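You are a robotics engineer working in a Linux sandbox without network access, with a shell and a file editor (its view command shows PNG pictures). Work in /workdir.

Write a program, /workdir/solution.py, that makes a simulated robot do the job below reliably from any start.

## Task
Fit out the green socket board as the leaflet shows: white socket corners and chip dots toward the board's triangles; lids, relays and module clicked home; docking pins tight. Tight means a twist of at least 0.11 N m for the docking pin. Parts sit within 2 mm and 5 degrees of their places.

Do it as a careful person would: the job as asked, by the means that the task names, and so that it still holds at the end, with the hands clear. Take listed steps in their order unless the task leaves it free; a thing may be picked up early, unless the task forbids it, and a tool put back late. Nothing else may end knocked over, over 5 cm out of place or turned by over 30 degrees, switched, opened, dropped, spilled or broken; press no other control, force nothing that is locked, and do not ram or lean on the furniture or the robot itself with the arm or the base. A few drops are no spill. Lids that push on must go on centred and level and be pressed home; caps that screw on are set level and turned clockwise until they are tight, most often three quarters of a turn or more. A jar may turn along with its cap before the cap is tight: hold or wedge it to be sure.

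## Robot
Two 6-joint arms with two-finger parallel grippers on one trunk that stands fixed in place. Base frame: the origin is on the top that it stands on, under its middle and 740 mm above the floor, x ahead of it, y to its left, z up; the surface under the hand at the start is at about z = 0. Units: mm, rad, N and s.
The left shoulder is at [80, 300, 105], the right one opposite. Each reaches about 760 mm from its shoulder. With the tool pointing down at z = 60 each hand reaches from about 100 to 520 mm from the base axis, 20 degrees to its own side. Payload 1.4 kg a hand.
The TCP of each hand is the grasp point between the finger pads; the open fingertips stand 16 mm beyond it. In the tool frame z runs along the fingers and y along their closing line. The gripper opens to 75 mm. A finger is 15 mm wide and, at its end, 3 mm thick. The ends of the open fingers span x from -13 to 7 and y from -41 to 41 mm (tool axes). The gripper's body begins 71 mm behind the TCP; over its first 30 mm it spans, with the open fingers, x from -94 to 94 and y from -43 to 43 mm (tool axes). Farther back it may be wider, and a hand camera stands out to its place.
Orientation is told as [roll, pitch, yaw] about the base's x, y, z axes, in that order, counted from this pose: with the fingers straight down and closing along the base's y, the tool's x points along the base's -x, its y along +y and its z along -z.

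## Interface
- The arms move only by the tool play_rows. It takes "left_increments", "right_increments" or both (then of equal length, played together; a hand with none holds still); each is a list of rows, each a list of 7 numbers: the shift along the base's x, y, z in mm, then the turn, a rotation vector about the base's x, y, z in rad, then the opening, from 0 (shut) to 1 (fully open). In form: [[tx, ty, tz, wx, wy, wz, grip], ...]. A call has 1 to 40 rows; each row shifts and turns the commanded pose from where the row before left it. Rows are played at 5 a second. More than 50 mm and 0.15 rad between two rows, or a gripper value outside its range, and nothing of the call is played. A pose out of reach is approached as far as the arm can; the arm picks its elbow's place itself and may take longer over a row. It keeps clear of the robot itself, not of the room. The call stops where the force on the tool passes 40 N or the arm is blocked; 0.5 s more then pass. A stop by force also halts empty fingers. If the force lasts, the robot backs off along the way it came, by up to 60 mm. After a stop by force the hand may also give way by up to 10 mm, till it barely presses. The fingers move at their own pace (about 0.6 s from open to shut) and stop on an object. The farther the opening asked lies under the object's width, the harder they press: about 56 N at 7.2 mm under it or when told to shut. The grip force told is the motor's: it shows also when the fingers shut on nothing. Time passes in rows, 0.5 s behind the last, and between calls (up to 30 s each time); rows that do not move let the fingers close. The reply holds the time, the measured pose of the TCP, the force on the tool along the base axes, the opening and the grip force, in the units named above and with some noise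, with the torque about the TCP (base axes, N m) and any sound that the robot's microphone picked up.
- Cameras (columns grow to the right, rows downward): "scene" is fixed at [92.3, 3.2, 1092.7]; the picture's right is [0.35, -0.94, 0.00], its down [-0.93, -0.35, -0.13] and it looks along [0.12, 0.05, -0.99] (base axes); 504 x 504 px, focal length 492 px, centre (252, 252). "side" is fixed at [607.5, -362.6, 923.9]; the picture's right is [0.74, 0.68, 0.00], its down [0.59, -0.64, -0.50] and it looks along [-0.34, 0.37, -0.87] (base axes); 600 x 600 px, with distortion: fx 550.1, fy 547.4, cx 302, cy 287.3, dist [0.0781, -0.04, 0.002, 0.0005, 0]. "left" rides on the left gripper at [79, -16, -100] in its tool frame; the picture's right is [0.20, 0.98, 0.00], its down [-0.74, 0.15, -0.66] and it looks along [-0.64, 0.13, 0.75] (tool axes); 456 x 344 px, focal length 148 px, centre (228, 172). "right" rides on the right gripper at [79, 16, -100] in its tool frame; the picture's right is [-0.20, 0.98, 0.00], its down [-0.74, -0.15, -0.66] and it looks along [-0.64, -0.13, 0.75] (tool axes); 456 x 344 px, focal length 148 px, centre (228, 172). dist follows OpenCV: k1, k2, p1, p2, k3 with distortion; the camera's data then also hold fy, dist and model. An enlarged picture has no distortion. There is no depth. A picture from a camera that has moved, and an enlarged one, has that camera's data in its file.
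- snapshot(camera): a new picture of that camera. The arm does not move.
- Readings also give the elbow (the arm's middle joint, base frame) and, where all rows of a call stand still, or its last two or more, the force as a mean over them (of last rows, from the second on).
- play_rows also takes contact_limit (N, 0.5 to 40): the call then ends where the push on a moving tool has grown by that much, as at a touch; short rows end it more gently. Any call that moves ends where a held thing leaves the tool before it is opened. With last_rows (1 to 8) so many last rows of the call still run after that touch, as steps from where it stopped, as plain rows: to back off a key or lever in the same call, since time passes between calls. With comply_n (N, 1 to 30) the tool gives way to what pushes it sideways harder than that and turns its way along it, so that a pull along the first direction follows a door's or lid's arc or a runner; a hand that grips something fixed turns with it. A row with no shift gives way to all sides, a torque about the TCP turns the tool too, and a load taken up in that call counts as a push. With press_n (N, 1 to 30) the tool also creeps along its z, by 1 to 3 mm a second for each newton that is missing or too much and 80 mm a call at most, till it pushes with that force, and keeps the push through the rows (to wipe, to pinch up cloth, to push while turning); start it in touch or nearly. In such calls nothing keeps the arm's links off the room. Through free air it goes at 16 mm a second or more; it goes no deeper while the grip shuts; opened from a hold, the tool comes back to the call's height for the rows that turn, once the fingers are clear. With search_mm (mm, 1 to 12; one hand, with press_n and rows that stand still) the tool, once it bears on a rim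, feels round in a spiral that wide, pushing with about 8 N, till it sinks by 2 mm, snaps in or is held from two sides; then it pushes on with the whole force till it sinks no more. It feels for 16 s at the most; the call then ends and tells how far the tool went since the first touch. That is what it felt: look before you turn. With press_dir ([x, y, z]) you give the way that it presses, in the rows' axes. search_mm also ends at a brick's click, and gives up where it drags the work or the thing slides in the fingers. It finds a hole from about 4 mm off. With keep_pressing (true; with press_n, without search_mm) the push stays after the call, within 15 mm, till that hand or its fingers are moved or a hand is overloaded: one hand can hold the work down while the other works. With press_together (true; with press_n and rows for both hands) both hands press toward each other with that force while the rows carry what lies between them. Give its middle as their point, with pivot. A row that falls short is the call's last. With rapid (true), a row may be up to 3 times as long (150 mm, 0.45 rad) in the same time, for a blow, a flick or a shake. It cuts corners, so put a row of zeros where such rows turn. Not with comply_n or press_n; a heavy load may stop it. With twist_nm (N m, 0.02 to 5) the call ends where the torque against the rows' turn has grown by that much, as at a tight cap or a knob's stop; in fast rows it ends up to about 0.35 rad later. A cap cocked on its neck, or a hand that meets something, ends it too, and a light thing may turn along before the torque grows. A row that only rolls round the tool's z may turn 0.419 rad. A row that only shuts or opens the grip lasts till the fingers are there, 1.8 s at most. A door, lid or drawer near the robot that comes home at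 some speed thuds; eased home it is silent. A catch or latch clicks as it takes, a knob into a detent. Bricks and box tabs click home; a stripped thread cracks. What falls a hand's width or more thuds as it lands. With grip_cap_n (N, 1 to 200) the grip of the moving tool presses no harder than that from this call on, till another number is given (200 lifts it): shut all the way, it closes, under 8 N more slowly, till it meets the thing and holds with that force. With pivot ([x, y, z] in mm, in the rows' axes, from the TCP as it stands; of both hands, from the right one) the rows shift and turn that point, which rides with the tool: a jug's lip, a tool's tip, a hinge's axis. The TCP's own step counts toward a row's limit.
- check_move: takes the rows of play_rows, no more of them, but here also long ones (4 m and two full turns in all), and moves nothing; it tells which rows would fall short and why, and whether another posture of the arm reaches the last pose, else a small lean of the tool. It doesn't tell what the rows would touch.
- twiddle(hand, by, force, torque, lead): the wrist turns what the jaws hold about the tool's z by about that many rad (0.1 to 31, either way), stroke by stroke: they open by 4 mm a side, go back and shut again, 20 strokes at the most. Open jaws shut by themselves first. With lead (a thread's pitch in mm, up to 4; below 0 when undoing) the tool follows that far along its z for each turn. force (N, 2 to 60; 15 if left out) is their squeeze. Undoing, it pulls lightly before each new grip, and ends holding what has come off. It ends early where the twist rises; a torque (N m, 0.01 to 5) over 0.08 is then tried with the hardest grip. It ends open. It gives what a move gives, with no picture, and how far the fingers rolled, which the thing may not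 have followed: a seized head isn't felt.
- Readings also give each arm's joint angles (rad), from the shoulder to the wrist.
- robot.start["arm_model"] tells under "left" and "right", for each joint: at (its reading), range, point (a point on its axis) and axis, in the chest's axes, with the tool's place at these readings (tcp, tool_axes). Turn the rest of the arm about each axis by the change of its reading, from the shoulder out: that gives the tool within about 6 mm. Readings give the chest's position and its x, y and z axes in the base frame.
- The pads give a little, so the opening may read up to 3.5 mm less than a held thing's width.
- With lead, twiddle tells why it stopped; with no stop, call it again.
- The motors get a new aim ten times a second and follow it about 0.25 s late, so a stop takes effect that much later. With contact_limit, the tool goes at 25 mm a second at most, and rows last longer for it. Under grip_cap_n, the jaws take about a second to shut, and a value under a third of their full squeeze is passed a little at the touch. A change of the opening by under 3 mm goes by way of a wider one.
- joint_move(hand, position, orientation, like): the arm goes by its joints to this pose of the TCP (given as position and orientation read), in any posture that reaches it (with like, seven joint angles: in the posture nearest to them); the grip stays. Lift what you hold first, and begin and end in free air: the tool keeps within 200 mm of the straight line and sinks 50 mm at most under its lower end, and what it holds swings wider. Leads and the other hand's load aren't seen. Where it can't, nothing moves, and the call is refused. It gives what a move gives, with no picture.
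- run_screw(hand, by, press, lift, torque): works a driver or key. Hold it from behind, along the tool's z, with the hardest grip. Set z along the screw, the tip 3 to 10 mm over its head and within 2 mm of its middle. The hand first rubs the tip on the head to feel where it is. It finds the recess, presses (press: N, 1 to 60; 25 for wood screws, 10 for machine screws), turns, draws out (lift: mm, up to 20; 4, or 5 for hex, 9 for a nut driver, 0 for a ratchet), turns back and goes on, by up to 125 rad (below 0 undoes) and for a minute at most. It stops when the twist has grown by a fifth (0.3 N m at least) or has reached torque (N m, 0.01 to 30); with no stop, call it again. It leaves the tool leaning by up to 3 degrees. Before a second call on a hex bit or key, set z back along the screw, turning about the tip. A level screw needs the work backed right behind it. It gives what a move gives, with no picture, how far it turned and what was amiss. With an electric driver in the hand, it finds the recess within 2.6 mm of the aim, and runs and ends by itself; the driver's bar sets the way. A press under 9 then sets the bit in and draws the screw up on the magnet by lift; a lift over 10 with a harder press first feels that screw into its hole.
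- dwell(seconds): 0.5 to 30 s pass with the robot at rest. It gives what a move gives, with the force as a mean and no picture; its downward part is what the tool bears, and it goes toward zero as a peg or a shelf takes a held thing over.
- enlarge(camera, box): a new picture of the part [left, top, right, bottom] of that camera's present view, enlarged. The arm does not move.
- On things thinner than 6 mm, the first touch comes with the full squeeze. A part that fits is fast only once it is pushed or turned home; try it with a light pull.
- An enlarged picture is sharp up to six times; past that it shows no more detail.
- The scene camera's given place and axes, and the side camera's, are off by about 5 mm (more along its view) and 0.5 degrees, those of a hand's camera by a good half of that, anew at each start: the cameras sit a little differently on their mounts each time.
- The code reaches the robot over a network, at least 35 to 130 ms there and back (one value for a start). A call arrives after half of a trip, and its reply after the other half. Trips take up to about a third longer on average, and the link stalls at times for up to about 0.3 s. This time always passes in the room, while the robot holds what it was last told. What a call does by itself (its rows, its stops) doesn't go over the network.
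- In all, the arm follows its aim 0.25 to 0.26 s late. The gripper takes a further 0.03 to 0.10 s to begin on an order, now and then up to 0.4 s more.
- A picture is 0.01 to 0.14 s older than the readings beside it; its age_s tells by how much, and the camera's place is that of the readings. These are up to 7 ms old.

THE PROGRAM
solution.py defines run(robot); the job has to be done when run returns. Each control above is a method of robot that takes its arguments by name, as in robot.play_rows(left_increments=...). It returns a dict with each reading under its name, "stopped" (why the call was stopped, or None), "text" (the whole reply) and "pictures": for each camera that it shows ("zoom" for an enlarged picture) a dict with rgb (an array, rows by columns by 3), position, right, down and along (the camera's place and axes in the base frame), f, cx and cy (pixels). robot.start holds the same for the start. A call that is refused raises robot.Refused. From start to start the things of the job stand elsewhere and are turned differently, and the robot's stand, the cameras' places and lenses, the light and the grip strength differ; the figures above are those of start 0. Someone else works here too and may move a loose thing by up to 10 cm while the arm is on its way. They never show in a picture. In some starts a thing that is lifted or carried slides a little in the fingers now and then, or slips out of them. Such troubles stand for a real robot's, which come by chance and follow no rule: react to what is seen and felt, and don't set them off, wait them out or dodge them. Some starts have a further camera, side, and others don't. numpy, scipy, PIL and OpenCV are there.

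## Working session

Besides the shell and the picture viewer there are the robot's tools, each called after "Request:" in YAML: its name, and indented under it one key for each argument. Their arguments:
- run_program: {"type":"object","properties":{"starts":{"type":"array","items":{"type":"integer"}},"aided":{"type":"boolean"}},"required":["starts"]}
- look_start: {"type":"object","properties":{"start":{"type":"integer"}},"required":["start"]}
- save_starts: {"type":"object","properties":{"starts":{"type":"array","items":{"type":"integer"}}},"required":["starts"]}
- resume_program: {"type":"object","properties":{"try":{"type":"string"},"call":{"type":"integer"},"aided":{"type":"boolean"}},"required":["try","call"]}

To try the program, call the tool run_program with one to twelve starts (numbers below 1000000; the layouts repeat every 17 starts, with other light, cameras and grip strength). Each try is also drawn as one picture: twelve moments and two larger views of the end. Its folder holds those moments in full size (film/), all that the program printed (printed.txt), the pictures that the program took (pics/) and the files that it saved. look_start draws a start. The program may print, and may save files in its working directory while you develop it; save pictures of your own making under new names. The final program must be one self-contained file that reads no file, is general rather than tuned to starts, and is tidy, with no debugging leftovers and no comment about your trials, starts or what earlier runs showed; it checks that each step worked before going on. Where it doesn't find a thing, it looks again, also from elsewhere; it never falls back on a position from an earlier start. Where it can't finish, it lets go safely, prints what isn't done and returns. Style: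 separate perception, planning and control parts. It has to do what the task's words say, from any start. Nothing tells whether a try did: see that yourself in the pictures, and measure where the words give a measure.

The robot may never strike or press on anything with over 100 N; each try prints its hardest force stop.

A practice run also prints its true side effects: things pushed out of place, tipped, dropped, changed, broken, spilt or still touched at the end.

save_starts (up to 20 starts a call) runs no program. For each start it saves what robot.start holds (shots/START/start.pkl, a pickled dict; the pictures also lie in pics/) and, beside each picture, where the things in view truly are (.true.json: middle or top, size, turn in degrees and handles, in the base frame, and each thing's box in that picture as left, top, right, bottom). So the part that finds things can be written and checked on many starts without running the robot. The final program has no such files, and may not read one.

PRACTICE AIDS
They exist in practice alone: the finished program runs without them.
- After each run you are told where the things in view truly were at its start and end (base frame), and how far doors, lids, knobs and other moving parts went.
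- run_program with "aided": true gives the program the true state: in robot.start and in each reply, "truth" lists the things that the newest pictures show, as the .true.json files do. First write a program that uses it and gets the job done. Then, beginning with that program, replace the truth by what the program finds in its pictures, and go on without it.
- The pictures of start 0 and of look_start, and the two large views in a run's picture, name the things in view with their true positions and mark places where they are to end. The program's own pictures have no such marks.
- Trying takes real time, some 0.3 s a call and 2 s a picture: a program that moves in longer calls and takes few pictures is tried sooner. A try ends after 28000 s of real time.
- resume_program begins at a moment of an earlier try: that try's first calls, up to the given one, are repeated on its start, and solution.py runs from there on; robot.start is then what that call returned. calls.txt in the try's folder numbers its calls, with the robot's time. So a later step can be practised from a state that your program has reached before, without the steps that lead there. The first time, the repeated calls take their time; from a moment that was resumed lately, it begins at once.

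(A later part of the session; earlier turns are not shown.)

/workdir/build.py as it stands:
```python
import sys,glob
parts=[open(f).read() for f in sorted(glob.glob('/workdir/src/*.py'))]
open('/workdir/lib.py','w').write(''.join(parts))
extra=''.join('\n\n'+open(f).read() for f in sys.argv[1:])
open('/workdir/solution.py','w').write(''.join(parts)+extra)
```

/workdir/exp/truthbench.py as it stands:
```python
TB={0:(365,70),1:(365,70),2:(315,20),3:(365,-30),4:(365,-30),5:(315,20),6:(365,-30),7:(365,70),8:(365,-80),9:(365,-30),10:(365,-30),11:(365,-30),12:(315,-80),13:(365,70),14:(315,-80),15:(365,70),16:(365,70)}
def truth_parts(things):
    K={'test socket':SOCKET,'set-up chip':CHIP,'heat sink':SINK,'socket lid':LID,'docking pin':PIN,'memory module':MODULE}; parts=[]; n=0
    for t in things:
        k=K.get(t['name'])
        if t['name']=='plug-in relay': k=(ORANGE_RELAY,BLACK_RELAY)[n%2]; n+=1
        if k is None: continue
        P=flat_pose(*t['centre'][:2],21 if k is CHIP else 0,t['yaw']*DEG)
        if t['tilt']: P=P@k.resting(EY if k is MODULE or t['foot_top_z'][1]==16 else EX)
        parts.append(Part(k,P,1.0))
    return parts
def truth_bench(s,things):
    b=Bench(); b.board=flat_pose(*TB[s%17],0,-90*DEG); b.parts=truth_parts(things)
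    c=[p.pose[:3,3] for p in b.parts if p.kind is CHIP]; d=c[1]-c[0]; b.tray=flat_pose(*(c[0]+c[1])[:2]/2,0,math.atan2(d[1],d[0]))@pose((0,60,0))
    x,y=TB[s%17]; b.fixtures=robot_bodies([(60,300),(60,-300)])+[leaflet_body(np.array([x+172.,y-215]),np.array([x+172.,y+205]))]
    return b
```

```bash
cd /workdir && cat src/60_clearance.py src/62_routes.py src/64_grasps.py src/66_planner.py
```

```text
# ======================================================================
# Planning: keeping the hand, its load and the arm clear of things
# ======================================================================

TIP = 16.0
FINGER_LEVELS = [(TIP, -6, 6, 0, 3), (2, -20, 6.5, 0, 5.3), (-19, -40, 7, 0, 9.5), (-33, -60, 7, 0, 16),
                 (-42, -94, 7, 0, 24), (-57, -94, 7, 0, 32)]


class Hand:
    """The room that a gripper takes at one opening: points in its tool frame, each with a distance to keep."""

    def __init__(self, side, opening):
        camera_y = -16 if side == "left" else 16
        rails = 112 + max(0, opening - 35)
        self.solids = finger_solids(opening, FINGER_LEVELS) + [box(100, rails, -80, -57, -40)]
        points = np.concatenate([surface_points(solid, 4 if solid.corners[:, 2].min() > 0 else 11) for solid in self.solids])
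        points = np.unique(points.round(2), axis=0)
        balls = np.array([(-44, 0, -z, 42) for z in (100, 130, 160)] + [(84, camera_y, -106, 24)]
                         + [(x, camera_y / 2, -128 + x / 4, 14) for x in (0, 20, 40, 60)], float)
        self.solids += [octagon(76, -175, -80, -44), box(36, 36, -124, -88, 84, camera_y), box(80, 24, -138, -105, 30, camera_y / 2)]
        self.points = np.concatenate([points, balls[:, :3]])
        self.margins = np.concatenate([0.5 + 0.06 * (TIP - points[:, 2]), balls[:, 3]])

    @cached_property
    def clutter(self):
        return Clutter((solid, np.eye(4), 0.0) for solid in self.solids)


@lru_cache(maxsize=None)
def _hand(side, opening):
    return Hand(side, opening)


def hand_at(side, opening):
    return _hand(side, round(opening))


def arm_balls(points):
    """Balls, as middles and radii, that cover the upper arm, the forearm and the wrist."""
    _, shoulder, elbow, wrist, side, _ = points
    middles = np.concatenate([np.linspace(shoulder, elbow, 6), np.linspace(elbow, wrist, 6)[1:], [side]])
    return middles, np.full(len(middles), 48.0)


class Clutter:
    """Convex bodies on the table, each given as a solid, its pose and how far to grow it."""

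    def __init__(self, bodies):
        self.bodies = list(bodies)
        count = max([len(solid.planes) for solid, _, _ in self.bodies], default=1)
        self.planes = np.zeros((len(self.bodies), count, 4), np.float32)
        self.low, self.high = np.zeros((2, len(self.bodies), 3))
        for number, (solid, frame, grow) in enumerate(self.bodies):
            planes = solid.planes @ inverse(frame) - [0, 0, 0, grow]
            self.planes[number] = planes[np.arange(count) % len(planes)]
            corners = transform(frame, solid.corners)
            self.low[number], self.high[number] = corners.min(0) - grow, corners.max(0) + grow

    def room(self, points, margins, enough=20.0):
        """The least distance of the points from any body, less their margins; `enough` at the most."""
        reach = (np.broadcast_to(margins, len(points)) + enough)[:, None]
        above, below = points + reach, points - reach
        bodies = np.flatnonzero(((self.low < above.max(0)) & (self.high > below.min(0))).all(1))
        if not len(bodies):
            return enough
        near = ((self.low[bodies, None] < above) & (self.high[bodies, None] > below)).all(2)
        body, point = np.nonzero(near)
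        if not len(body):
            return enough
        planes = self.planes[bodies[body]]
        distance = (np.einsum("nkj,nj->nk", planes[..., :3], points[point]) + planes[..., 3]).max(1)
        return min(enough, (distance - reach[point, 0]).min() + enough)


def arm_bodies(model, joints, opening):
    """An arm that stands still, as bodies for the other one to keep clear of."""
    tool, points, _ = model.actual.chain(joints)
    bodies = [(solid, tool, 8.0) for solid in hand_at(model.side, opening).solids]
    for start, end in zip(points[1:4], points[2:5]):
        axes = Rotation.align_vectors([end - start], [EZ])[0].as_matrix()
        bodies.append((octagon(90, -40, np.linalg.norm(end - start) + 40), pose(start, axes), 5.0))
    return bodies


class Mover:
    """One arm among the things on the table, with its fingers at some opening and perhaps a load."""

    JOINT_MARGIN = 0.07

    def __init__(self, model, clutter, opening, load=None, tips_on_table=False):
        self.arm, self.clutter = model.actual, clutter
        self.hand = hand_at(model.side, opening)
        self.points, self.margins = self.hand.points, self.hand.margins
        if load is not None:
            self.points, self.margins = np.concatenate([self.points, load]), np.append(self.margins, np.full(len(load), 0.5))
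        self.off_table = self.points[:, 2] < (-4 if tips_on_table else np.inf)

    def reaches(self, tool):
        return self.arm.margin(tool) > self.JOINT_MARGIN

    def room(self, joints, enough):
        """How far the hand, its load and the arm stay from touching anything; `enough` at the most."""
        tool, axes, _ = self.arm.chain(joints)
        points = transform(tool, self.points)
        middles, radii = arm_balls(axes)
        own = np.linalg.norm(points[::4, None] - middles[:6], axis=2) - radii[:6] - self.margins[::4, None] / 2
        return min(self.clutter.room(points, self.margins, enough), self.clutter.room(middles[4:], radii[4:], enough),
                   (points[:, 2] - self.margins)[self.off_table].min(), own.min())

    def fits(self, tool, room=0.0):
        return self.reaches(tool) and self.room(self.arm.solve(tool), room + 1) >= room

    def leaned(self, tool, pivot=None, room=None):
        """The pose, leaned about a point toward or away from the arm's base as little as it takes; else None."""
        pivot = tool[:3, 3] if pivot is None else pivot
        axis = np.cross(unit(np.append(pivot[:2] - self.arm.base, 0)), EZ)
        for lean in sorted(range(-45, 61, 3), key=abs):
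            result = pose(pivot) @ turn(axis, lean * DEG) @ pose(-pivot) @ tool
            if self.reaches(result) if room is None else self.fits(result, room):
                return result
        return None

    def _lifted(self, joints, height, radius):
        tool = self.arm.chain(joints)[0]
        offset = tool[:2, 3] - self.arm.base
        position = self.arm.base + unit(offset) * np.clip(np.linalg.norm(offset), *radius)
        result = self.leaned(pose([*position, max(height, tool[2, 3])], tool[:3, :3]))
        return joints if result is None else self.arm.solve(result)

    def _slack(self, route, worst):
        """The least room along a route beyond what is wanted, which is little at its ends; gives up below `worst`."""
        steps = np.array([route[0]] + joint_steps(self.arm, route, 14.0, 0.1))
        way = np.append(0, np.cumsum(np.abs(np.diff(steps, axis=0) * [350, 350, 300, 200, 170, 100]).max(1)))
        wanted = np.minimum(np.minimum(way, way[-1] - way) * 0.2 - 1.5, 12.0)
        slack = 0.0
        for joints, room in zip(steps[1:-1], wanted[1:-1]):
            slack = min(slack, self.room(joints, max(room, 0) + 1) - room)
            if slack < worst:
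                break
        return slack

    def route(self, start, goal):
        """Joint waypoints from joint angles to a tool pose: straight, or over and round what is in the way."""
        end = self.arm.solve(goal)
        best, most = None, -10.0
        ways = [(0, (0, 999))] + [(height, radius) for radius in ((0, 999), (190, 400), (230, 300))
                                  for height in (75, 105, 140, 200)]
        for height, radius in ways:
            route = [start, self._lifted(start, height, (0, 999)), self._lifted(start, height, radius),
                     self._lifted(end, height, radius), self._lifted(end, height, (0, 999)), end]
            slack = self._slack(route, most)
            if slack > most:
                best, most = route, slack
            if slack >= 0:
                break
        return best


def joint_steps(arm, route, shift, spin):
    """Joint angles along a route, so close together that the tool's steps stay under these sizes."""
    steps = []
    for start, end in zip(route, route[1:]):
        if np.abs(end - start).max() < 1e-4:
            continue
        tools = [arm.chain(joints)[0] for joints in np.linspace(start, end, 5)]
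        longest = np.max([gap(a, b) for a, b in zip(tools, tools[1:])], axis=0)
        steps += list(np.linspace(start, end, math.ceil(4.3 * (longest / [shift, spin]).max()) + 1)[1:])
    return steps or [route[-1]]


# ======================================================================
# Planning: ways to hold a part, and to reach it where it lies or goes
# ======================================================================

FINGER_OUTLINE = np.array([(-6, TIP), (6, TIP), (7, -19), (-40, -19), (-20, 2)], float)


@dataclass(eq=False)
class Grasp:
    tool: np.ndarray    # the tool's pose in the part's frame
    width: float
    cost: float = 0.0

    def lowest(self, up):
        """How far down the fingers reach, along a direction in the part's frame."""
        return (transform(self.tool, np.insert(FINGER_OUTLINE, 1, 0, axis=1)) @ up).min()


def grip_cost(kind, faces, tool):
    """The cost of a grasp by how much of the faces its pads cover, and how centrally; None if too little."""
    spots = np.zeros((9, 9, 3))
    shares = (np.arange(9) + 0.5) / 9
    spots[..., 1 - faces.axis], spots[..., 2] = np.meshgrid((shares - 0.5) * faces.length, faces.bottom + shares * (faces.top - faces.bottom))
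    x, y, z = transform(inverse(tool), kind.points).T
    if ((np.abs(y) > faces.width / 2 + 1) & (z < TIP + 2) & (x < 8) & (x > z - TIP - 8)).any():
        return None
    x, _, z = transform(inverse(tool), spots.reshape(-1, 3)).T
    covered = (z < TIP) & (z > -10) & (x < 6) & (x > np.maximum(-12, z - TIP - 5))
    if covered.sum() < 3:
        return None
    patch = spots.reshape(-1, 3)[covered]
    height = np.ptp(z[covered]) + (faces.top - faces.bottom) / 9
    if height < min(5.5, faces.top - faces.bottom - 1.5):
        return None
    return 8 / height + 0.12 * abs(patch[:, 1 - faces.axis].mean())


@lru_cache(maxsize=None)
def grasps_of(kind, up=(0, 0, 1)):
    """Grasps, best first, of a part that rests with this axis of its own up."""
    grasps = []
    for number, faces in enumerate(kind.faces):
        if up[faces.axis]:
            continue
        upright = up[2] > 0
        floor = kind.floor if upright else 1.5 - kind.resting(np.array(up))[2, 3]
        rise = np.array(up, float)
        closing = np.eye(3)[faces.axis]
        across, half = np.cross(EZ, closing), (faces.top - faces.bottom) / 2
        for flip, lean in itertools.product((1, -1), np.arange(-48, 49, 8) * DEG):
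            approach = rotation(closing * lean) @ -rise
            axes = np.column_stack([np.cross(flip * closing, approach), flip * closing, approach])
            for offset, shallower in itertools.product((0, -4, 4) if kind.sides else (0,), (0, 4, 8) if kind.sides else (0,)):
                aim = EZ * (faces.bottom + half) + axes[:, 0] * (offset + (0 if kind is PIN and upright else 2))
                reach = min(10.0, half * abs(approach[2]) + faces.length / 2 * abs(approach @ across) + 5)
                grasp = Grasp(pose(aim + approach * (reach - TIP), axes), faces.width)
                grasp.tool = shifted(grasp.tool, -approach * (max(0, floor - grasp.lowest(rise)) / math.cos(lean) + shallower))
                cost = grip_cost(kind, faces, grasp.tool)
                if cost is not None:
                    grasp.cost = cost + 3 * lean * lean + 0.5 * abs(lean) + 0.3 * number * bool(kind.sides) + 0.03 * abs(offset)
                    grasps.append(grasp)
    return sorted(grasps, key=lambda grasp: grasp.cost)


def alike(kind, place):
    """The poses that the part cannot be told from, with the same axis up."""
    poses = [place @ turn(EZ, 2 * math.pi * k / kind.turns) for k in range(kind.turns)]
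    return [other for other in poses if other[2, :3] @ place[2, :3] > 0.99]


@dataclass
class Access:
    """How a hand comes to a part's place and leaves it."""
    place: np.ndarray   # the part's pose there
    tool: np.ndarray    # the tool's pose there,
    lifted: np.ndarray  # straight above it,
    clear: np.ndarray   # and where the fingertips are well over the part
    opening: float
    cost: float


def access(model, clutter, kind, place, grasp, lift):
    """The access to a part's pose with a grasp, which starts by `lift` mm straight up; None if there is none."""
    tool = place @ grasp.tool
    margin = model.actual.margin(tool)
    if margin < Mover.JOINT_MARGIN:
        return None
    lifted = shifted(tool, EZ * lift)
    height = transform(place, kind.points)[:, 2].max() + 16 - grasp.lowest(place[2, :3]) - place[2, 3]
    inward = unit(np.append(model.base - tool[:2, 3], 0))
    inward -= tool[:3, 1] * (inward @ tool[:3, 1])
    for gap_cost, finger_gap in ((0, 6.5), (0.6, 4.0), (2.0, 2.2)):
        mover = Mover(model, clutter, grasp.width + 2 * finger_gap, tips_on_table=True)
        room = mover.room(model.actual.solve(tool), 3.0)
        if room < 0 or not mover.fits(lifted):
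            continue
        for way in (EZ, -tool[:3, 2], EZ + inward * 0.7):
            clear = shifted(lifted, way / way[2] * max(height - lift, 12))
            if mover.fits(clear) and mover.fits(between(lifted, clear, 0.5)):
                cost = gap_cost + (3 - room) / 4 + max(0, 0.25 - margin) * 3
                return Access(place, tool, lifted, clear, grasp.width + 2 * finger_gap, cost)
    return None


def best_access(model, clutter, kind, place, grasp, lift):
    """The cheapest access to any of the poses that look like this one."""
    poses = sorted(alike(kind, place), key=lambda other: -model.actual.margin(other @ grasp.tool))
    best = None
    for other in poses:
        found = access(model, clutter, kind, other, grasp, lift)
        if found is not None and (best is None or found.cost < best.cost):
            best = found
        if best is not None and best.cost < 0.8:
            break
    return best


# ======================================================================
# Planning: how a part gets to its seat
# ======================================================================

PICK_LIFT, HOVER, BACK_OFF = 8.0, 3.5, 38.0
HANDOVER_GAP = 4.0
STAGING_COST, HANDOVER_COST = 6.0, 8.0


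def backed(tool, distance):
    return shifted(tool, -tool[:3, 2] * distance)


def hands_room(side, grasp, other_side, other):
    """The least room between two hands on one part, while either opens and draws back from it."""
    if grasp.tool[:3, 2] @ other.tool[:3, 2] > math.cos(55 * DEG):
        return -1.0
    room = 3.0
    for (side_a, a), (side_b, b) in itertools.permutations([(side, grasp), (other_side, other)]):
        still, moving = hand_at(side_a, a.width), hand_at(side_b, b.width + 2 * HANDOVER_GAP)
        for distance in (0, 12, BACK_OFF):
            relative = inverse(a.tool) @ backed(b.tool, distance)
            room = min(room, still.clutter.room(transform(relative, moving.points), moving.margins + 1, 3),
                       moving.clutter.room(transform(inverse(relative), still.points), still.margins + 1, 3))
            if room < 0:
                return room
    return room


@dataclass
class Handover:
    place: np.ndarray   # the part's pose in the air
    grasp: Grasp        # the taking hand's grasp
    cost: float


@dataclass
class Pick:
    side: str
    grasp: Grasp
    access: Access
    cost: float


class Planner:
    """Ways for one part to one seat: straight there, by a free spot on the table, or from hand to hand."""

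    def __init__(self, bench, models, part, seat):
        self.bench, self.part, self.seat, self.kind = bench, part, seat, part.kind
        self.models = {model.side: model for model in models}
        self.clutter = Clutter(bench.bodies(without=[part]))
        self.goal = bench.board @ seat.place
        self._mountings = {}

    @staticmethod
    def other(side):
        return "left" if side == "right" else "right"

    def mounting(self, side, grasp):
        """The access to the seat with a grasp, or None."""
        if (side, grasp) not in self._mountings:
            suits = grasp.tool[2, 2] < -math.cos(6 * DEG if self.kind is PIN else 55 * DEG)
            self._mountings[side, grasp] = suits and best_access(
                self.models[side], self.clutter, self.kind, self.goal, grasp, self.kind.plug + HOVER) or None
        return self._mountings[side, grasp]

    def picking(self, side, grasp, place):
        return best_access(self.models[side], self.clutter, self.kind, place, grasp, PICK_LIFT)

    def _cheapest(self, grasps, find, count):
        """The cheapest few of (cost, side, grasp, access) that `find` allows."""
        found = []
        for grasp in grasps:
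            if len(found) >= count and grasp.cost > found[count - 1][0]:
                break
            for side in self.models:
                way = find(side, grasp)
                if way is not None:
                    found.append((grasp.cost + way.cost, side, grasp, way))
            found.sort(key=lambda option: option[0])
        return found[:count]

    def _mountable(self, side, count):
        return self._cheapest(grasps_of(self.kind), lambda s, grasp: self.mounting(s, grasp) if s == side else None, count)

    def _pickable(self, side, count):
        return self._cheapest(grasps_of(self.kind, nearest_axis(self.part.pose[2, :3])),
                              lambda s, grasp: self.picking(s, grasp, self.part.pose) if s == side else None, count)

    def straight(self):
        """The best pick from which the same hand can mount the part, or None."""
        def both(side, grasp):
            mounting = self.mounting(side, grasp)
            picking = mounting and self.picking(side, grasp, self.part.pose)
            return picking and replace(picking, cost=picking.cost + mounting.cost)

        options = self._cheapest(grasps_of(self.kind), both, 1) if self.part.upright else []
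        return next((Pick(side, grasp, way, cost) for cost, side, grasp, way in options), None)

    def pick(self):
        """The best pick from which the part can get to its seat in any way, or None."""
        best = self.straight()
        options = sorted((option for side in self.models for option in self._pickable(side, 40)), key=lambda option: option[0])
        for cost, side, grasp, way in options:
            if best is not None and best.cost < cost + STAGING_COST + 3:
                break
            onward = self.onward(side, grasp)
            if onward is not None and (best is None or cost + onward.cost < best.cost):
                best = Pick(side, grasp, way, cost + onward.cost)
        return best

    def onward(self, side, grasp):
        """What a hand that cannot mount its part should do: the Access to a free spot, a Handover, or None."""
        ways = [self.staging, self.handover] if self.kind is not PIN else [self.handover, self.staging]
        for way in ways + [self.double_handover]:
            found = way(side, grasp)
            if found is not None:
                return found
        return None

    @cached_property
    def _spots(self):
        """Free spots on the table, those between the arms first."""
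        grid = np.array(list(itertools.product(range(110, 480, 15), range(-330, 331, 15))), float)
        ring = circle(2 * self.kind.radius + 14, count=12)
        rooms = np.array([self.clutter.room(at_height(np.vstack([ring, ring / 2, [0, 0]]) + spot, 4), 0, 22) for spot in grid])
        order = np.argsort(np.linalg.norm(grid - [215, 0], axis=1) - 5 * rooms)
        spots = []
        for spot in grid[order][rooms[order] > 0]:
            if all(np.linalg.norm(spot - other) > 28 for other in spots):
                spots.append(spot)
        return spots[:30]

    def staging(self, side, grasp):
        """The access to a spot where the part can stand and be taken anew for its seat, or None."""
        if self.kind is MODULE or grasp.lowest(EZ) < self.kind.floor - 3 or grasp.tool[2, 2] > -0.6:
            return None
        mountable = sorted((option for s in self.models for option in self._mountable(s, 4)), key=lambda option: option[0])
        best = None
        for number, spot in enumerate(self._spots):
            for yaw in np.arange(0, 2 * math.pi / self.kind.turns - 1e-3, 30 * DEG):
                place = flat_pose(*spot, 0, yaw)
                down = self.picking(side, grasp, place)
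                for cost, taker, other, _ in mountable if down else ():
                    cost += STAGING_COST + down.cost + 0.1 * number
                    up = (best is None or cost < best.cost) and self.picking(taker, other, place)
                    if up and (best is None or cost + up.cost < best.cost):
                        best = replace(down, cost=cost + up.cost)
            if best is not None and best.cost < mountable[0][0] + STAGING_COST + 1.0 + 0.2 * number:
                break
        return best

    def _variants(self, grasp):
        """The same grasp on the part turned to look alike."""
        steps = range(0, self.kind.turns, 6 if self.kind is PIN else 1)
        return [replace(grasp, tool=turn(EZ, 2 * math.pi * k / self.kind.turns) @ grasp.tool) for k in steps]

    def _best_handover(self, side, grasp, takings):
        """The cheapest handover to one of these (cost, grasp) of the other hand."""
        options = [(cost + (3 - room) * 0.6, variant) for cost, taking in takings for variant in self._variants(taking)
                   for room in [hands_room(side, grasp, self.other(side), variant)] if room >= 0]
        for cost, taking in sorted(options, key=lambda option: option[0])[:6]:
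            place = self._meeting(side, grasp, taking)
            if place is not None:
                return Handover(place, taking, cost + HANDOVER_COST)
        return None

    def handover(self, side, grasp):
        """A handover to a grasp with which the other hand can mount the part, or None."""
        return self._best_handover(side, grasp, [(cost, taking) for cost, _, taking, _ in self._mountable(self.other(side), 40)])

    def double_handover(self, side, grasp):
        """A handover to a grasp from which this hand can take the part back and mount it, or None."""
        if not self._mountable(side, 1):
            return None
        takings = []
        for taking in sorted((g for up in self.kind.sides[:2] for g in grasps_of(self.kind, nearest_axis(up))), key=lambda g: g.cost)[:150]:
            if any(hands_room(side, grasp, self.other(side), variant) >= 0 for variant in self._variants(taking)):
                back = self.handover(self.other(side), taking)
                takings += [(taking.cost + back.cost, taking)] if back else []
            if len(takings) >= 3:
                break
        return self._best_handover(side, grasp, takings)

    def _meeting(self, side, grasp, taking):
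        """A pose in the air between the arms at which both can hold the part, or None."""
        hands = [(self.models[side], grasp), (self.models[self.other(side)], taking)]
        down = unit(grasp.tool[:3, 2] + taking.tool[:3, 2])
        across = unit(grasp.tool[:3, 2] - taking.tool[:3, 2]) * (-1 if side == "left" else 1)
        level = np.array([np.cross(across, -down), across, -down])
        options = []
        for x, swing, lean, bank in itertools.product((220, 280), (0, -30, 30, -60, 60), (0, 25, 50), (0, -25, 25)):
            axes = rotation(EZ * swing * DEG) @ rotation(-EY * lean * DEG) @ rotation(EX * bank * DEG) @ level
            place = pose(np.array([x, 0, 135]) - axes @ self.kind.middle, axes)
            margin = 0.45
            for model, hold in hands:
                margin = min(margin, model.actual.margin(place @ hold.tool)) if margin > 0.15 else margin
            if margin > 0.15:
                options.append((abs(swing) / 200 + lean / 200 + abs(bank) / 100 - 3 * margin, place))
        for _, place in sorted(options, key=lambda option: option[0])[:8]:
            if all(Mover(model, self.clutter, hold.width + 2 * HANDOVER_GAP).fits(backed(place @ hold.tool, distance), 10)
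                   for model, hold in hands for distance in (0, BACK_OFF)):
                return place
        return None
```

```bash
cd /workdir && cat src/70_arm.py src/72_hands.py exp/h.py exp/w1.py
```

```text
# ======================================================================
# Control: one arm
# ======================================================================

FULL_OPENING = 75.0
TRAVEL_STEP = 42.0, 0.135


class Setback(Exception):
    """A step did not work out; the job looks again and goes on."""


class Link:
    """The robot's controls, with the newest readings kept at hand."""

    def __init__(self, robot):
        self.robot, self.readings = robot, robot.start

    def call(self, control, **arguments):
        try:
            reply = getattr(self.robot, control)(**arguments)
        except self.robot.Refused as refusal:
            raise Setback(f"{control} was refused: {refusal}") from refusal
        if "left_position" in reply:
            self.readings = reply
        return reply

    def enlarge(self, camera, box):
        return self.call("enlarge", camera=camera, box=[float(edge) for edge in box])["pictures"]["zoom"]


class Arm:
    """Moves and senses one hand. All poses here are true ones: the arm's model turns them into readings."""

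    def __init__(self, link, side):
        self.link, self.side = link, side
        self.model = ArmModel(link.robot.start, side)
        self.opening = FULL_OPENING     # as last ordered
        self.part = None                # what it holds,
        self.hold = None                # and that part's pose in the tool's frame

    def reading(self, name):
        return self.link.readings[f"{self.side}_{name}"]

    @property
    def joints(self):
        joints = self.model.nominal.solve(tool_reading(self.link.readings, self.side))
        return np.array(self.reading("joint angles"))[Kinematics.MOVING] if joints is None else joints

    @property
    def pose(self):
        return self.model.actual.chain(self.joints)[0]

    @property
    def width(self):
        return self.reading("width")

    @property
    def still_row(self):
        return [0.0] * 6 + [self.opening / FULL_OPENING]

    def rows(self, steps):
        tools = [self.model.nominal.chain(joints)[0] for joints in [self.joints, *steps]]
        return [[*map(float, np.concatenate(difference(a, b))), self.opening / FULL_OPENING] for a, b in zip(tools, tools[1:])]

    def play(self, rows, **options):
        for first in range(0, len(rows), 40):
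            reply = self.link.call("play_rows", **{f"{self.side}_increments": rows[first:first + 40]}, **options)
            if reply["stopped"]:
                break
        return reply

    def follow(self, route):
        reply = self.play(self.rows(joint_steps(self.model.nominal, route, *TRAVEL_STEP)))
        if reply["stopped"]:
            raise Setback(f"the {self.side} arm was stopped on its way: {reply['stopped']}")

    def line(self, goal, step=12.0, **options):
        """Move straight to a pose, by `step` mm a row."""
        start = self.pose
        distance, angle = gap(start, goal)
        count = max(1, math.ceil(distance / step), math.ceil(angle / 0.06))
        steps = [self.model.actual.solve(between(start, goal, (k + 1) / count)) for k in range(count)]
        if any(joints is None for joints in steps):
            raise Setback(f"the {self.side} arm cannot reach")
        return self.play(self.rows(steps), **options)

    def settle(self, goal, within=0.8, tries=3):
        """Correct for the give of the joints until the hand stands at a pose."""
        for _ in range(tries):
            distance, angle = gap(self.pose, goal)
            if distance < within and angle < within * DEG:
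                break
            self.line(goal)

    def stand(self, rows=1, **options):
        return self.play([self.still_row] * rows, **options)

    def set_opening(self, opening, **options):
        self.opening = float(np.clip(opening, 0, FULL_OPENING))
        return self.stand(**options)

    def row_direction(self, direction):
        """A true direction in the axes that rows are given in."""
        ahead = self.model.actual.solve(shifted(self.pose, direction))
        return [float(x) for x in unit(self.rows([ahead])[0][:3])]

    def look(self, middle, radius):
        """An enlarged picture from the hand's camera of a ball, with the camera's pose."""
        camera, wide = self.pose @ self.model.mount, self.model.wide
        local = transform(inverse(camera), middle)
        size = np.array([wide.width, wide.height])
        half = size / 2 * np.clip(2 * radius * wide.focal[0] / max(local[2], 1) / wide.height, 1 / 6, 1)
        centre = np.clip(wide.project(local) + 0.5, half, size - half)
        return View(self.link.enlarge(self.side, [*(centre - half), *(centre + half)])), camera

    def fingers(self, grow=1.0):
        """The fingers, as a screen for fits."""
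        return finger_shape(round(self.width * 2) / 2), self.pose, grow


# ======================================================================
# Control: both arms over the bench
# ======================================================================

class Hands:
    """Moves either arm through free air, clear of the things on the bench and of the other arm."""

    OUTWARD, INWARD = 28 * DEG, -38 * DEG

    def __init__(self, link, bench):
        self.link, self.bench = link, bench
        self.arms = {side: Arm(link, side) for side in ("left", "right")}

    def other(self, arm):
        return self.arms[Planner.other(arm.side)]

    def mover(self, arm, bodies=None):
        other = self.other(arm)
        bodies = self.bench.bodies() if bodies is None else bodies
        load = None if arm.part is None else transform(arm.hold, arm.part.kind.points)
        opening = max(arm.opening, arm.width)
        return Mover(arm.model, Clutter(bodies + arm_bodies(other.model, other.joints, other.width)), opening, load)

    def travel(self, arm, goal, bodies=None):
        route = self.mover(arm, bodies).route(arm.joints, goal)
        if route is None:
            raise Setback(f"the {arm.side} arm finds no free way")
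        arm.follow(route)

    @staticmethod
    def rest_pose(arm, heading):
        heading *= 1 if arm.side == "left" else -1
        position = arm.model.base + 205 * np.array([math.cos(heading), math.sin(heading)])
        return pose([*position, 140], rotation(EZ * heading) @ TOOL_DOWN)

    def park(self, arm, heading=OUTWARD):
        goal = self.rest_pose(arm, heading)
        distance, angle = gap(arm.pose, goal)
        if distance > 30 or angle > 0.2:
            self.travel(arm, goal)

    def swing(self, heading):
        """Swing both hands, high over the table, to one heading."""
        rows = {side: arm.rows(joint_steps(arm.model.nominal, [arm.joints, arm.model.actual.solve(self.rest_pose(arm, heading))],
                                           *TRAVEL_STEP)) for side, arm in self.arms.items()}
        count = max(map(len, rows.values()))
        reply = self.link.call("play_rows", **{f"{side}_increments": rows[side] + [arm.still_row] * (count - len(rows[side]))
                                               for side, arm in self.arms.items()})
        if reply["stopped"]:
            raise Setback(f"the arms were stopped on their way: {reply['stopped']}")


class Calibration:
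    """Finds how an arm truly stands, from its camera's views of its own fingers and of the board."""

    VIEWS = [(0, 22, 0, 290), (-75, 0, 0, 230), (-40, 30, -25, 260), (0, -10, 0, 230), (40, 30, 25, 260), (75, 0, 0, 230)]

    def __init__(self, hands, arm):
        self.hands, self.arm, self.model, self.board = hands, arm, arm.model, hands.bench.board
        self.middle = transform(self.board, EZ * PCB_TOP)
        self.bodies = [(box(900, 400, 0, 500, 0, 370), self.board, 0.0), (box(2000, 2000, 0, 55), np.eye(4), 0.0),
                       (octagon(110, 0, 1200), np.eye(4), 0.0)]

    def sight_fingers(self):
        arm = self.arm
        view, camera = arm.look(transform(arm.pose, [-10, 0, -5]), 52)
        fit = search_shape(arm.fingers()[0], arm.pose, spread(3, 0.3 * DEG), view, camera, 8)
        if fit.support > 0.3:
            self.model.finger_sight = transform(inverse(camera) @ fit.pose, PAD)
            self.model.calibrate()

    def viewpoint(self, roll, tilt, bank, distance):
        heading = math.atan2(*(self.middle[:2] - self.model.base)[::-1])
        axes = Rotation.from_euler("ZYX", [heading, -tilt * DEG, bank * DEG]).as_matrix() @ rotation(EZ * roll * DEG) @ TOOL_DOWN
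        sight = unit(self.model.mount[:3, 2] + EZ * 1.1) * distance + self.model.mount[:3, 3]
        return self.hands.mover(self.arm, self.bodies).leaned(pose(self.middle - axes @ sight, axes), self.middle, room=12)

    def sight_board(self):
        rough = not self.model.board_sights
        view, camera = self.arm.look(self.middle, 135 if rough else 100)
        yaws = np.array([-7, -3.5, 0, 3.5, 7] if rough else [-3, 0, 3]) * DEG
        fit = search_shape(BOARD_SHAPE, self.board, spread(20, 5 * DEG), view, camera, 60 if rough else 25,
                           [self.arm.fingers()], yaws, 3 if rough else 2)
        if fit.support > 0.4:
            self.model.board_sights.append((self.arm.joints, inverse(camera) @ fit.pose, self.board))
            self.model.calibrate()

    def run(self):
        self.sight_fingers()
        for view in self.VIEWS:
            goal = self.viewpoint(*view)
            if goal is not None:
                self.hands.travel(self.arm, goal, self.bodies)
                self.arm.stand()
                self.sight_board()
        self.hands.travel(self.arm, self.hands.rest_pose(self.arm, Hands.OUTWARD), self.bodies)
# ---- dev harness (appended by build.py) ----
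import pickle,time,os,sys,traceback
from PIL import Image
exec(open('/workdir/exp/truthbench.py').read())
LOG=[]; NCALL=[0]; PICS=[0]
_call=Link.call
def _counted(self,control,**a):
    NCALL[0]+=1
    return _call(self,control,**a)
Link.call=_counted
def f1(x,n=1): return '['+' '.join(f'{v:.{n}f}' for v in np.ravel(x))+']'
def dd(a,b): s,r=difference(a,b); return f1(s,2)+f1(r/DEG,1)
def overlay(view,camera,items,scale=2):
    im=cv2.resize(view.rgb,None,fx=scale,fy=scale,interpolation=cv2.INTER_CUBIC)
    for k,(shape,place,screens) in enumerate(items):
        o=Outline(view,camera,shape,place,screens)
        for u in np.round((o.pixels+.5)*scale-.5).astype(int): im[max(0,u[1]):u[1]+2,max(0,u[0]):u[0]+2]=[(255,0,255),(255,255,0),(0,255,255)][k%3]
    return im
def keep(tag,view,camera,items):
    PICS[0]+=1; Image.fromarray(overlay(view,camera,items)).save(f'o{NCALL[0]:04d}_{tag}.jpg',quality=88)
def mosaic(link,wide,n=3):
    w=wide.width/n
    T=[[link.enlarge('scene',[c*w,r*w,(c+1)*w,(r+1)*w]) for c in range(n)] for r in range(n)]
    p=dict(T[0][0]); p['rgb']=np.vstack([np.hstack([t['rgb'] for t in row]) for row in T]); return p
def save_state(hands,start,extra=None):
    b=hands.bench; ALL=list(b.parts)+[a.part for a in hands.arms.values() if a.part]
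    S=dict(start=start,board=b.board,tray=b.tray,n=len(b.parts),parts=[(KINDS.index(p.kind),p.pose,p.doubt,p.mounted) for p in ALL],extra=extra,ncall=NCALL[0],
      arms={s:dict(errors=a.model.errors,bs=a.model.board_sights,fs=a.model.finger_sight,opening=a.opening,hold=a.hold,part=ALL.index(a.part) if a.part else None) for s,a in hands.arms.items()})
    pickle.dump(S,open(f'state{NCALL[0]}.pkl','wb')); print('STATE',NCALL[0])
def fixtures(board):
    return robot_bodies([(60,300),(60,-300)])+[leaflet_body(transform(board,[215,172,0])[:2],transform(board,[-205,172,0])[:2])]
def load_state(robot,path):
    S=pickle.load(open(path,'rb')); link=Link(robot); now=robot.start
    class R: start=S['start']
    link.robot=R; b=Bench(S['board'],S['tray']); hands=Hands(link,b); link.robot=robot; NCALL[0]=S['ncall']
    ALL=[Part(KINDS[k],P,d,m) for k,P,d,m in S['parts']]; b.parts=ALL[:S['n']]; b.fixtures=fixtures(b.board)
    for s,a in hands.arms.items():
        A=S['arms'][s]; a.model.set_errors(A['errors']); a.model.board_sights=A['bs']; a.model.finger_sight=A['fs']; a.opening=A['opening']; a.hold=A['hold']; a.part=None if A['part'] is None else ALL[A['part']]
    return hands,S
def start_up(robot):
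    s=int(os.getcwd().split('start')[-1].split('_')[0]); link=Link(robot); b=Bench(); hands=Hands(link,b); wide=View(robot.start['pictures']['scene'])
    hands.swing(Hands.OUTWARD); v=View(mosaic(link,wide)); f=find_board(v,v.frame)
    b.board=flat_pose(*f.pose[:2,3],0,yaw_of(f.pose))
    import json
    T=truth_bench(s,json.load(open(f'/workdir/shots/{s%17}/pics/000_scene.true.json'))['things']); b.board=T.board; b.tray=T.tray; b.parts=T.parts; b.fixtures=fixtures(b.board)
    for a in hands.arms.values():
        Calibration(hands,a).run(); print(a.side,len(a.model.board_sights),f1(a.model.errors[:6]/DEG),f1(a.model.errors[6:9]))
    save_state(hands,robot.start)
    return hands
def begin(robot,path=None):
    return start_up(robot) if 'arm_model' in robot.start and robot.start.get('t',0)<1 else load_state(robot,path)[0]
def status(arm,tag,r=None):
    r=r or arm.link.readings
    print(f'  {tag}: F',f1(arm.reading('contact_force'),0),'w',arm.width,'g',arm.reading('gripper_force'),r.get('stopped') or '',{k:v for k,v in r.items() if not k.startswith(('left_','right_','chest')) and 'joints allow' not in k and k not in('t','stopped','text','pictures')} or '')
def pick(hands,part,pk):
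    arm=hands.arms[pk.side]; acc=pk.access; kind=part.kind; bench=hands.bench
    hands.park(hands.other(arm)); arm.opening=acc.opening; hands.travel(arm,acc.clear); arm.stand()
    print(kind.name,pk.side,'clear err',dd(acc.clear,arm.pose))
    view,cam=arm.look(part.middle,kind.radius+12); scr=[arm.fingers()]+bench.screens([part])
    f=fit_resting(kind,acc.place,view,cam,scr,10); keep('rest',view,cam,[(kind.shape,f.pose,scr)])
    print('  rest %.2f'%f.support,dd(acc.place,f.pose))
    fix=f.pose@inverse(acc.place); tool=fix@acc.tool
    arm.line(fix@acc.lifted); arm.settle(fix@acc.lifted); print('  lifted',dd(fix@acc.lifted,arm.pose))
    arm.line(tool,4); print('  at',dd(tool,arm.pose)); arm.settle(tool); print('  settled',dd(tool,arm.pose))
    before=arm.pose; arm.set_opening(0); status(arm,'shut'); print('  moved by shutting',dd(before,arm.pose))
    arm.hold=inverse(arm.pose)@f.pose; arm.part=part; bench.parts.remove(part)
    arm.line(fix@acc.lifted,4); arm.line(fix@acc.clear); status(arm,'up')
    look_held(arm,5); return arm
def look_held(arm,reach=0):
    kind=arm.part.kind; view,cam=arm.look(transform(arm.pose@arm.hold,kind.middle),kind.radius+8)
    f=fit_held(kind,arm.hold,arm.pose,view,cam,[arm.fingers()],reach); keep('held',view,cam,[(kind.shape,f.pose,[arm.fingers()]),(arm.fingers()[0],arm.pose,[(kind.screen,f.pose,0)])])
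    h=inverse(arm.pose)@f.pose; print('  held %.2f'%f.support,dd(arm.hold,h),'sq',dd(squared(kind,h),h)); arm.hold=h
def measure(hands,arm,seat,place,tag,reach=0):
    kind=arm.part.kind; bench=hands.bench; now=arm.pose@arm.hold
    view,cam=arm.look((transform(now,kind.middle)+place[:3,3])/2,kind.radius+22)
    f=fit_held(kind,arm.hold,arm.pose,view,cam,[arm.fingers(),(BOARD_SHAPE,bench.board,-.5)]+[(s,p,-.5) for s,p,_ in bench.screens()],0); h=inverse(arm.pose)@f.pose
    scr=[arm.fingers(),(kind.screen,f.pose,0.7)]+bench.screens()
    b=fit_board(bench.board,view,cam,scr,reach); keep(tag,view,cam,[(kind.shape,f.pose,[arm.fingers()]),(BOARD_SHAPE,b.pose,scr)])
    goal=b.pose@inverse(bench.board)@place
    print(f'  {tag} held %.2f'%f.support,dd(arm.hold,h),'board %.2f'%b.support,dd(place,goal),'OFF',dd(goal,f.pose)); arm.hold=h
    return goal
def to_seat(hands,arm,seat):
    part=arm.part; kind=part.kind; bench=hands.bench
    P=Planner(bench,[a.model for a in hands.arms.values()],part,seat); acc=P.mounting(arm.side,Grasp(inverse(arm.hold),arm.width+1))
    hands.travel(arm,acc.clear); arm.line(acc.lifted); arm.stand()
    goal=measure(hands,arm,seat,acc.place,'hover',5)
    for k in range(2):
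        T=shifted(goal,EZ*(kind.plug+2))@inverse(arm.hold); arm.line(T,4)
    goal=measure(hands,arm,seat,acc.place,'hover')
    return acc,goal
def choose(hands,seat,number=0):
    part=[p for p in hands.bench.parts if p.kind is seat.kind and not p.mounted][number]
    return part,Planner(hands.bench,[a.model for a in hands.arms.values()],part,seat).pick()

def insert(hands,arm,seat,acc,goal):
    kind=arm.part.kind; T=goal@inverse(arm.hold)
    arm.line(shifted(T,EZ*(kind.plug-1)),2); status(arm,'mouth '+dd(T,arm.pose))
    arm.line(shifted(T,EZ*-.5),2); status(arm,'down '+dd(T,arm.pose))
    if (arm.pose-T)[2,3]>kind.plug-2.5:
        r=arm.stand(2,press_n=20 if seat.clicks else 8,search_mm=3,press_dir=arm.row_direction(-EZ)); status(arm,'search '+dd(T,arm.pose))
    elif seat.clicks:
        r=arm.stand(6,press_n=20,press_dir=arm.row_direction(-EZ)); status(arm,'press '+dd(T,arm.pose))
    measure(hands,arm,seat,acc.place,'in')
def release(hands,arm,seat,acc):
    part=arm.part; kind=part.kind; bench=hands.bench; before=arm.pose
    arm.set_opening(acc.opening); status(arm,'open '+dd(before,arm.pose)); arm.part=None
    arm.line(shifted(arm.pose,acc.clear[:3,3]-acc.tool[:3,3])); arm.stand()
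    part.pose=acc.place; part.mounted=True; part.doubt=0; bench.parts.append(part)
    view,cam=arm.look(part.middle,kind.radius+22); scr=[arm.fingers()]
    b=fit_board(bench.board,view,cam,scr+bench.screens(),0); g=b.pose@inverse(bench.board)@acc.place
    s2=scr+[(BOARD_SHAPE,b.pose,-.5)]+[(s,b.pose@inverse(bench.board)@p,-.5) for s,p,_ in bench.screens([part])]
    f=fit_shape(kind.shape,g,spread([1,1,2],2*DEG),[(view,cam)],s2); keep('check',view,cam,[(kind.shape,f.pose,s2),(BOARD_SHAPE,b.pose,scr+bench.screens())])
    print('  check %.2f %.2f'%(f.support,b.support),dd(g,f.pose))
def pin_state(hands,arm,place,tag):
    bench=hands.bench; view,cam=arm.look(place[:3,3]+EZ*25,50); scr=[arm.fingers()]
    b=fit_board(bench.board,view,cam,scr+[(PIN.screen,shifted(place,EZ*3),2)],4); g=b.pose@inverse(bench.board)@place
    f=search_shape(PIN.shape,shifted(g,EZ*3),spread([.4,.4,4],[3*DEG,3*DEG,.1*DEG]),view,cam,4,scr+[(BOARD_SHAPE,b.pose,-.3)]); keep(tag,view,cam,[(PIN.shape,f.pose,scr),(BOARD_SHAPE,b.pose,scr)])
    print(f'  {tag} %.2f %.2f'%(f.support,b.support),'board',f1(g[:3,3]-place[:3,3]),'pin',f1(f.pose[:3,3]-g[:3,3]),f1(f.pose[:2,2]/DEG),'tool',f1(arm.pose[:3,3]-g[:3,3]))
    return g,f.pose
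def roll_pose(goal,yaw,z): return pose(goal[:3,3]+EZ*z,rotation(EZ*yaw)@TOOL_DOWN)
def sweep(arm,goal,y0,y1,z0,z1,**o):
    n=math.ceil(abs(y1-y0)/.12); return arm.play(arm.rows([arm.model.actual.solve(roll_pose(goal,y,z)) for y,z in zip(np.linspace(y0,y1,n+1)[1:],np.linspace(z0,z1,n+1)[1:])]),**o)
def tool_yaw(arm): return yaw_of(pose(axes=arm.pose[:3,:3]@TOOL_DOWN))
def hand_over(hands,giver,h):
    taker=hands.other(giver); part=giver.part; kind=part.kind
    hands.travel(giver,h.place@inverse(giver.hold)); giver.settle(h.place@inverse(giver.hold)); place=giver.pose@giver.hold
    taker.opening=h.grasp.width+2*HANDOVER_GAP; hands.travel(taker,backed(place@h.grasp.tool,BACK_OFF)); taker.stand(); status(taker,'near '+dd(backed(place@h.grasp.tool,BACK_OFF),taker.pose))
    for dist in (18,0):
        view,cam=taker.look(transform(place,kind.middle),kind.radius+15); scr=[taker.fingers(),giver.fingers()]
        f=search_shape(kind.shape,place,spread(2.5,1*DEG),view,cam,8,scr); keep('meet',view,cam,[(kind.shape,f.pose,scr),(giver.fingers()[0],f.pose@inverse(giver.hold),[])])
        print('  meet %.2f'%f.support,dd(place,f.pose)); place=f.pose; T=backed(place@h.grasp.tool,dist)
        r=taker.line(T,4); status(taker,'in '+dd(T,taker.pose)); taker.settle(T)
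    taker.set_opening(0); status(taker,'shut'); status(giver,'giver')
    taker.hold=inverse(taker.pose)@place; taker.part=part; giver.set_opening(giver.width+1+2*HANDOVER_GAP); giver.part=None
    giver.line(backed(giver.pose,BACK_OFF),6); status(giver,'backed'); status(taker,'taker'); look_held(taker,5); hands.park(giver); return taker
def multiview(hands,parts,tag):
    bench=hands.bench
    for arm in hands.arms.values():
        hands.park(hands.other(arm)); arm.opening=75; C=Calibration(hands,arm); C.bodies=bench.bodies()
        for part in parts:
            C.middle=part.middle
            for roll,tilt,bank in [(0,15,0),(-85,10,0),(85,10,0),(0,-15,0)]:
                T=next((T for d in (150,165,185) for T in [C.viewpoint(roll,tilt,bank,d)] if T is not None),None)
                if T is None: continue
                hands.travel(arm,T); arm.stand(2); v,c=arm.look(part.middle,part.kind.radius+35)
                LOG.append(dict(tag=tag,kind=KINDS.index(part.kind),place=part.pose,side=arm.side,cam=c,tool=arm.pose,w=arm.width,rgb=v.rgb,focal=v.focal,centre=v.centre,board=bench.board,parts=[(KINDS.index(p.kind),p.pose) for p in bench.parts if p is not part]))
    pickle.dump(LOG,open('log.pkl','wb'))
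def put(hands,arm,place,look=False):
    part=arm.part; P=Planner(hands.bench,[a.model for a in hands.arms.values()],part,Seat('',part.kind,np.eye(4))); g=Grasp(inverse(arm.hold),arm.width+1)
    acc=next(a for y in range(0,360,20) for a in [P.picking(arm.side,g,pose(place[:3,3]+EZ*.8)@turn(EZ,y*DEG)@pose(axes=place[:3,:3]))] if a)
    hands.travel(arm,acc.clear); arm.line(acc.lifted); arm.line(shifted(acc.tool,-EZ*1.5),3); arm.set_opening(acc.opening); arm.part=None; arm.line(acc.clear); part.pose=acc.place; hands.bench.parts.append(part)
```

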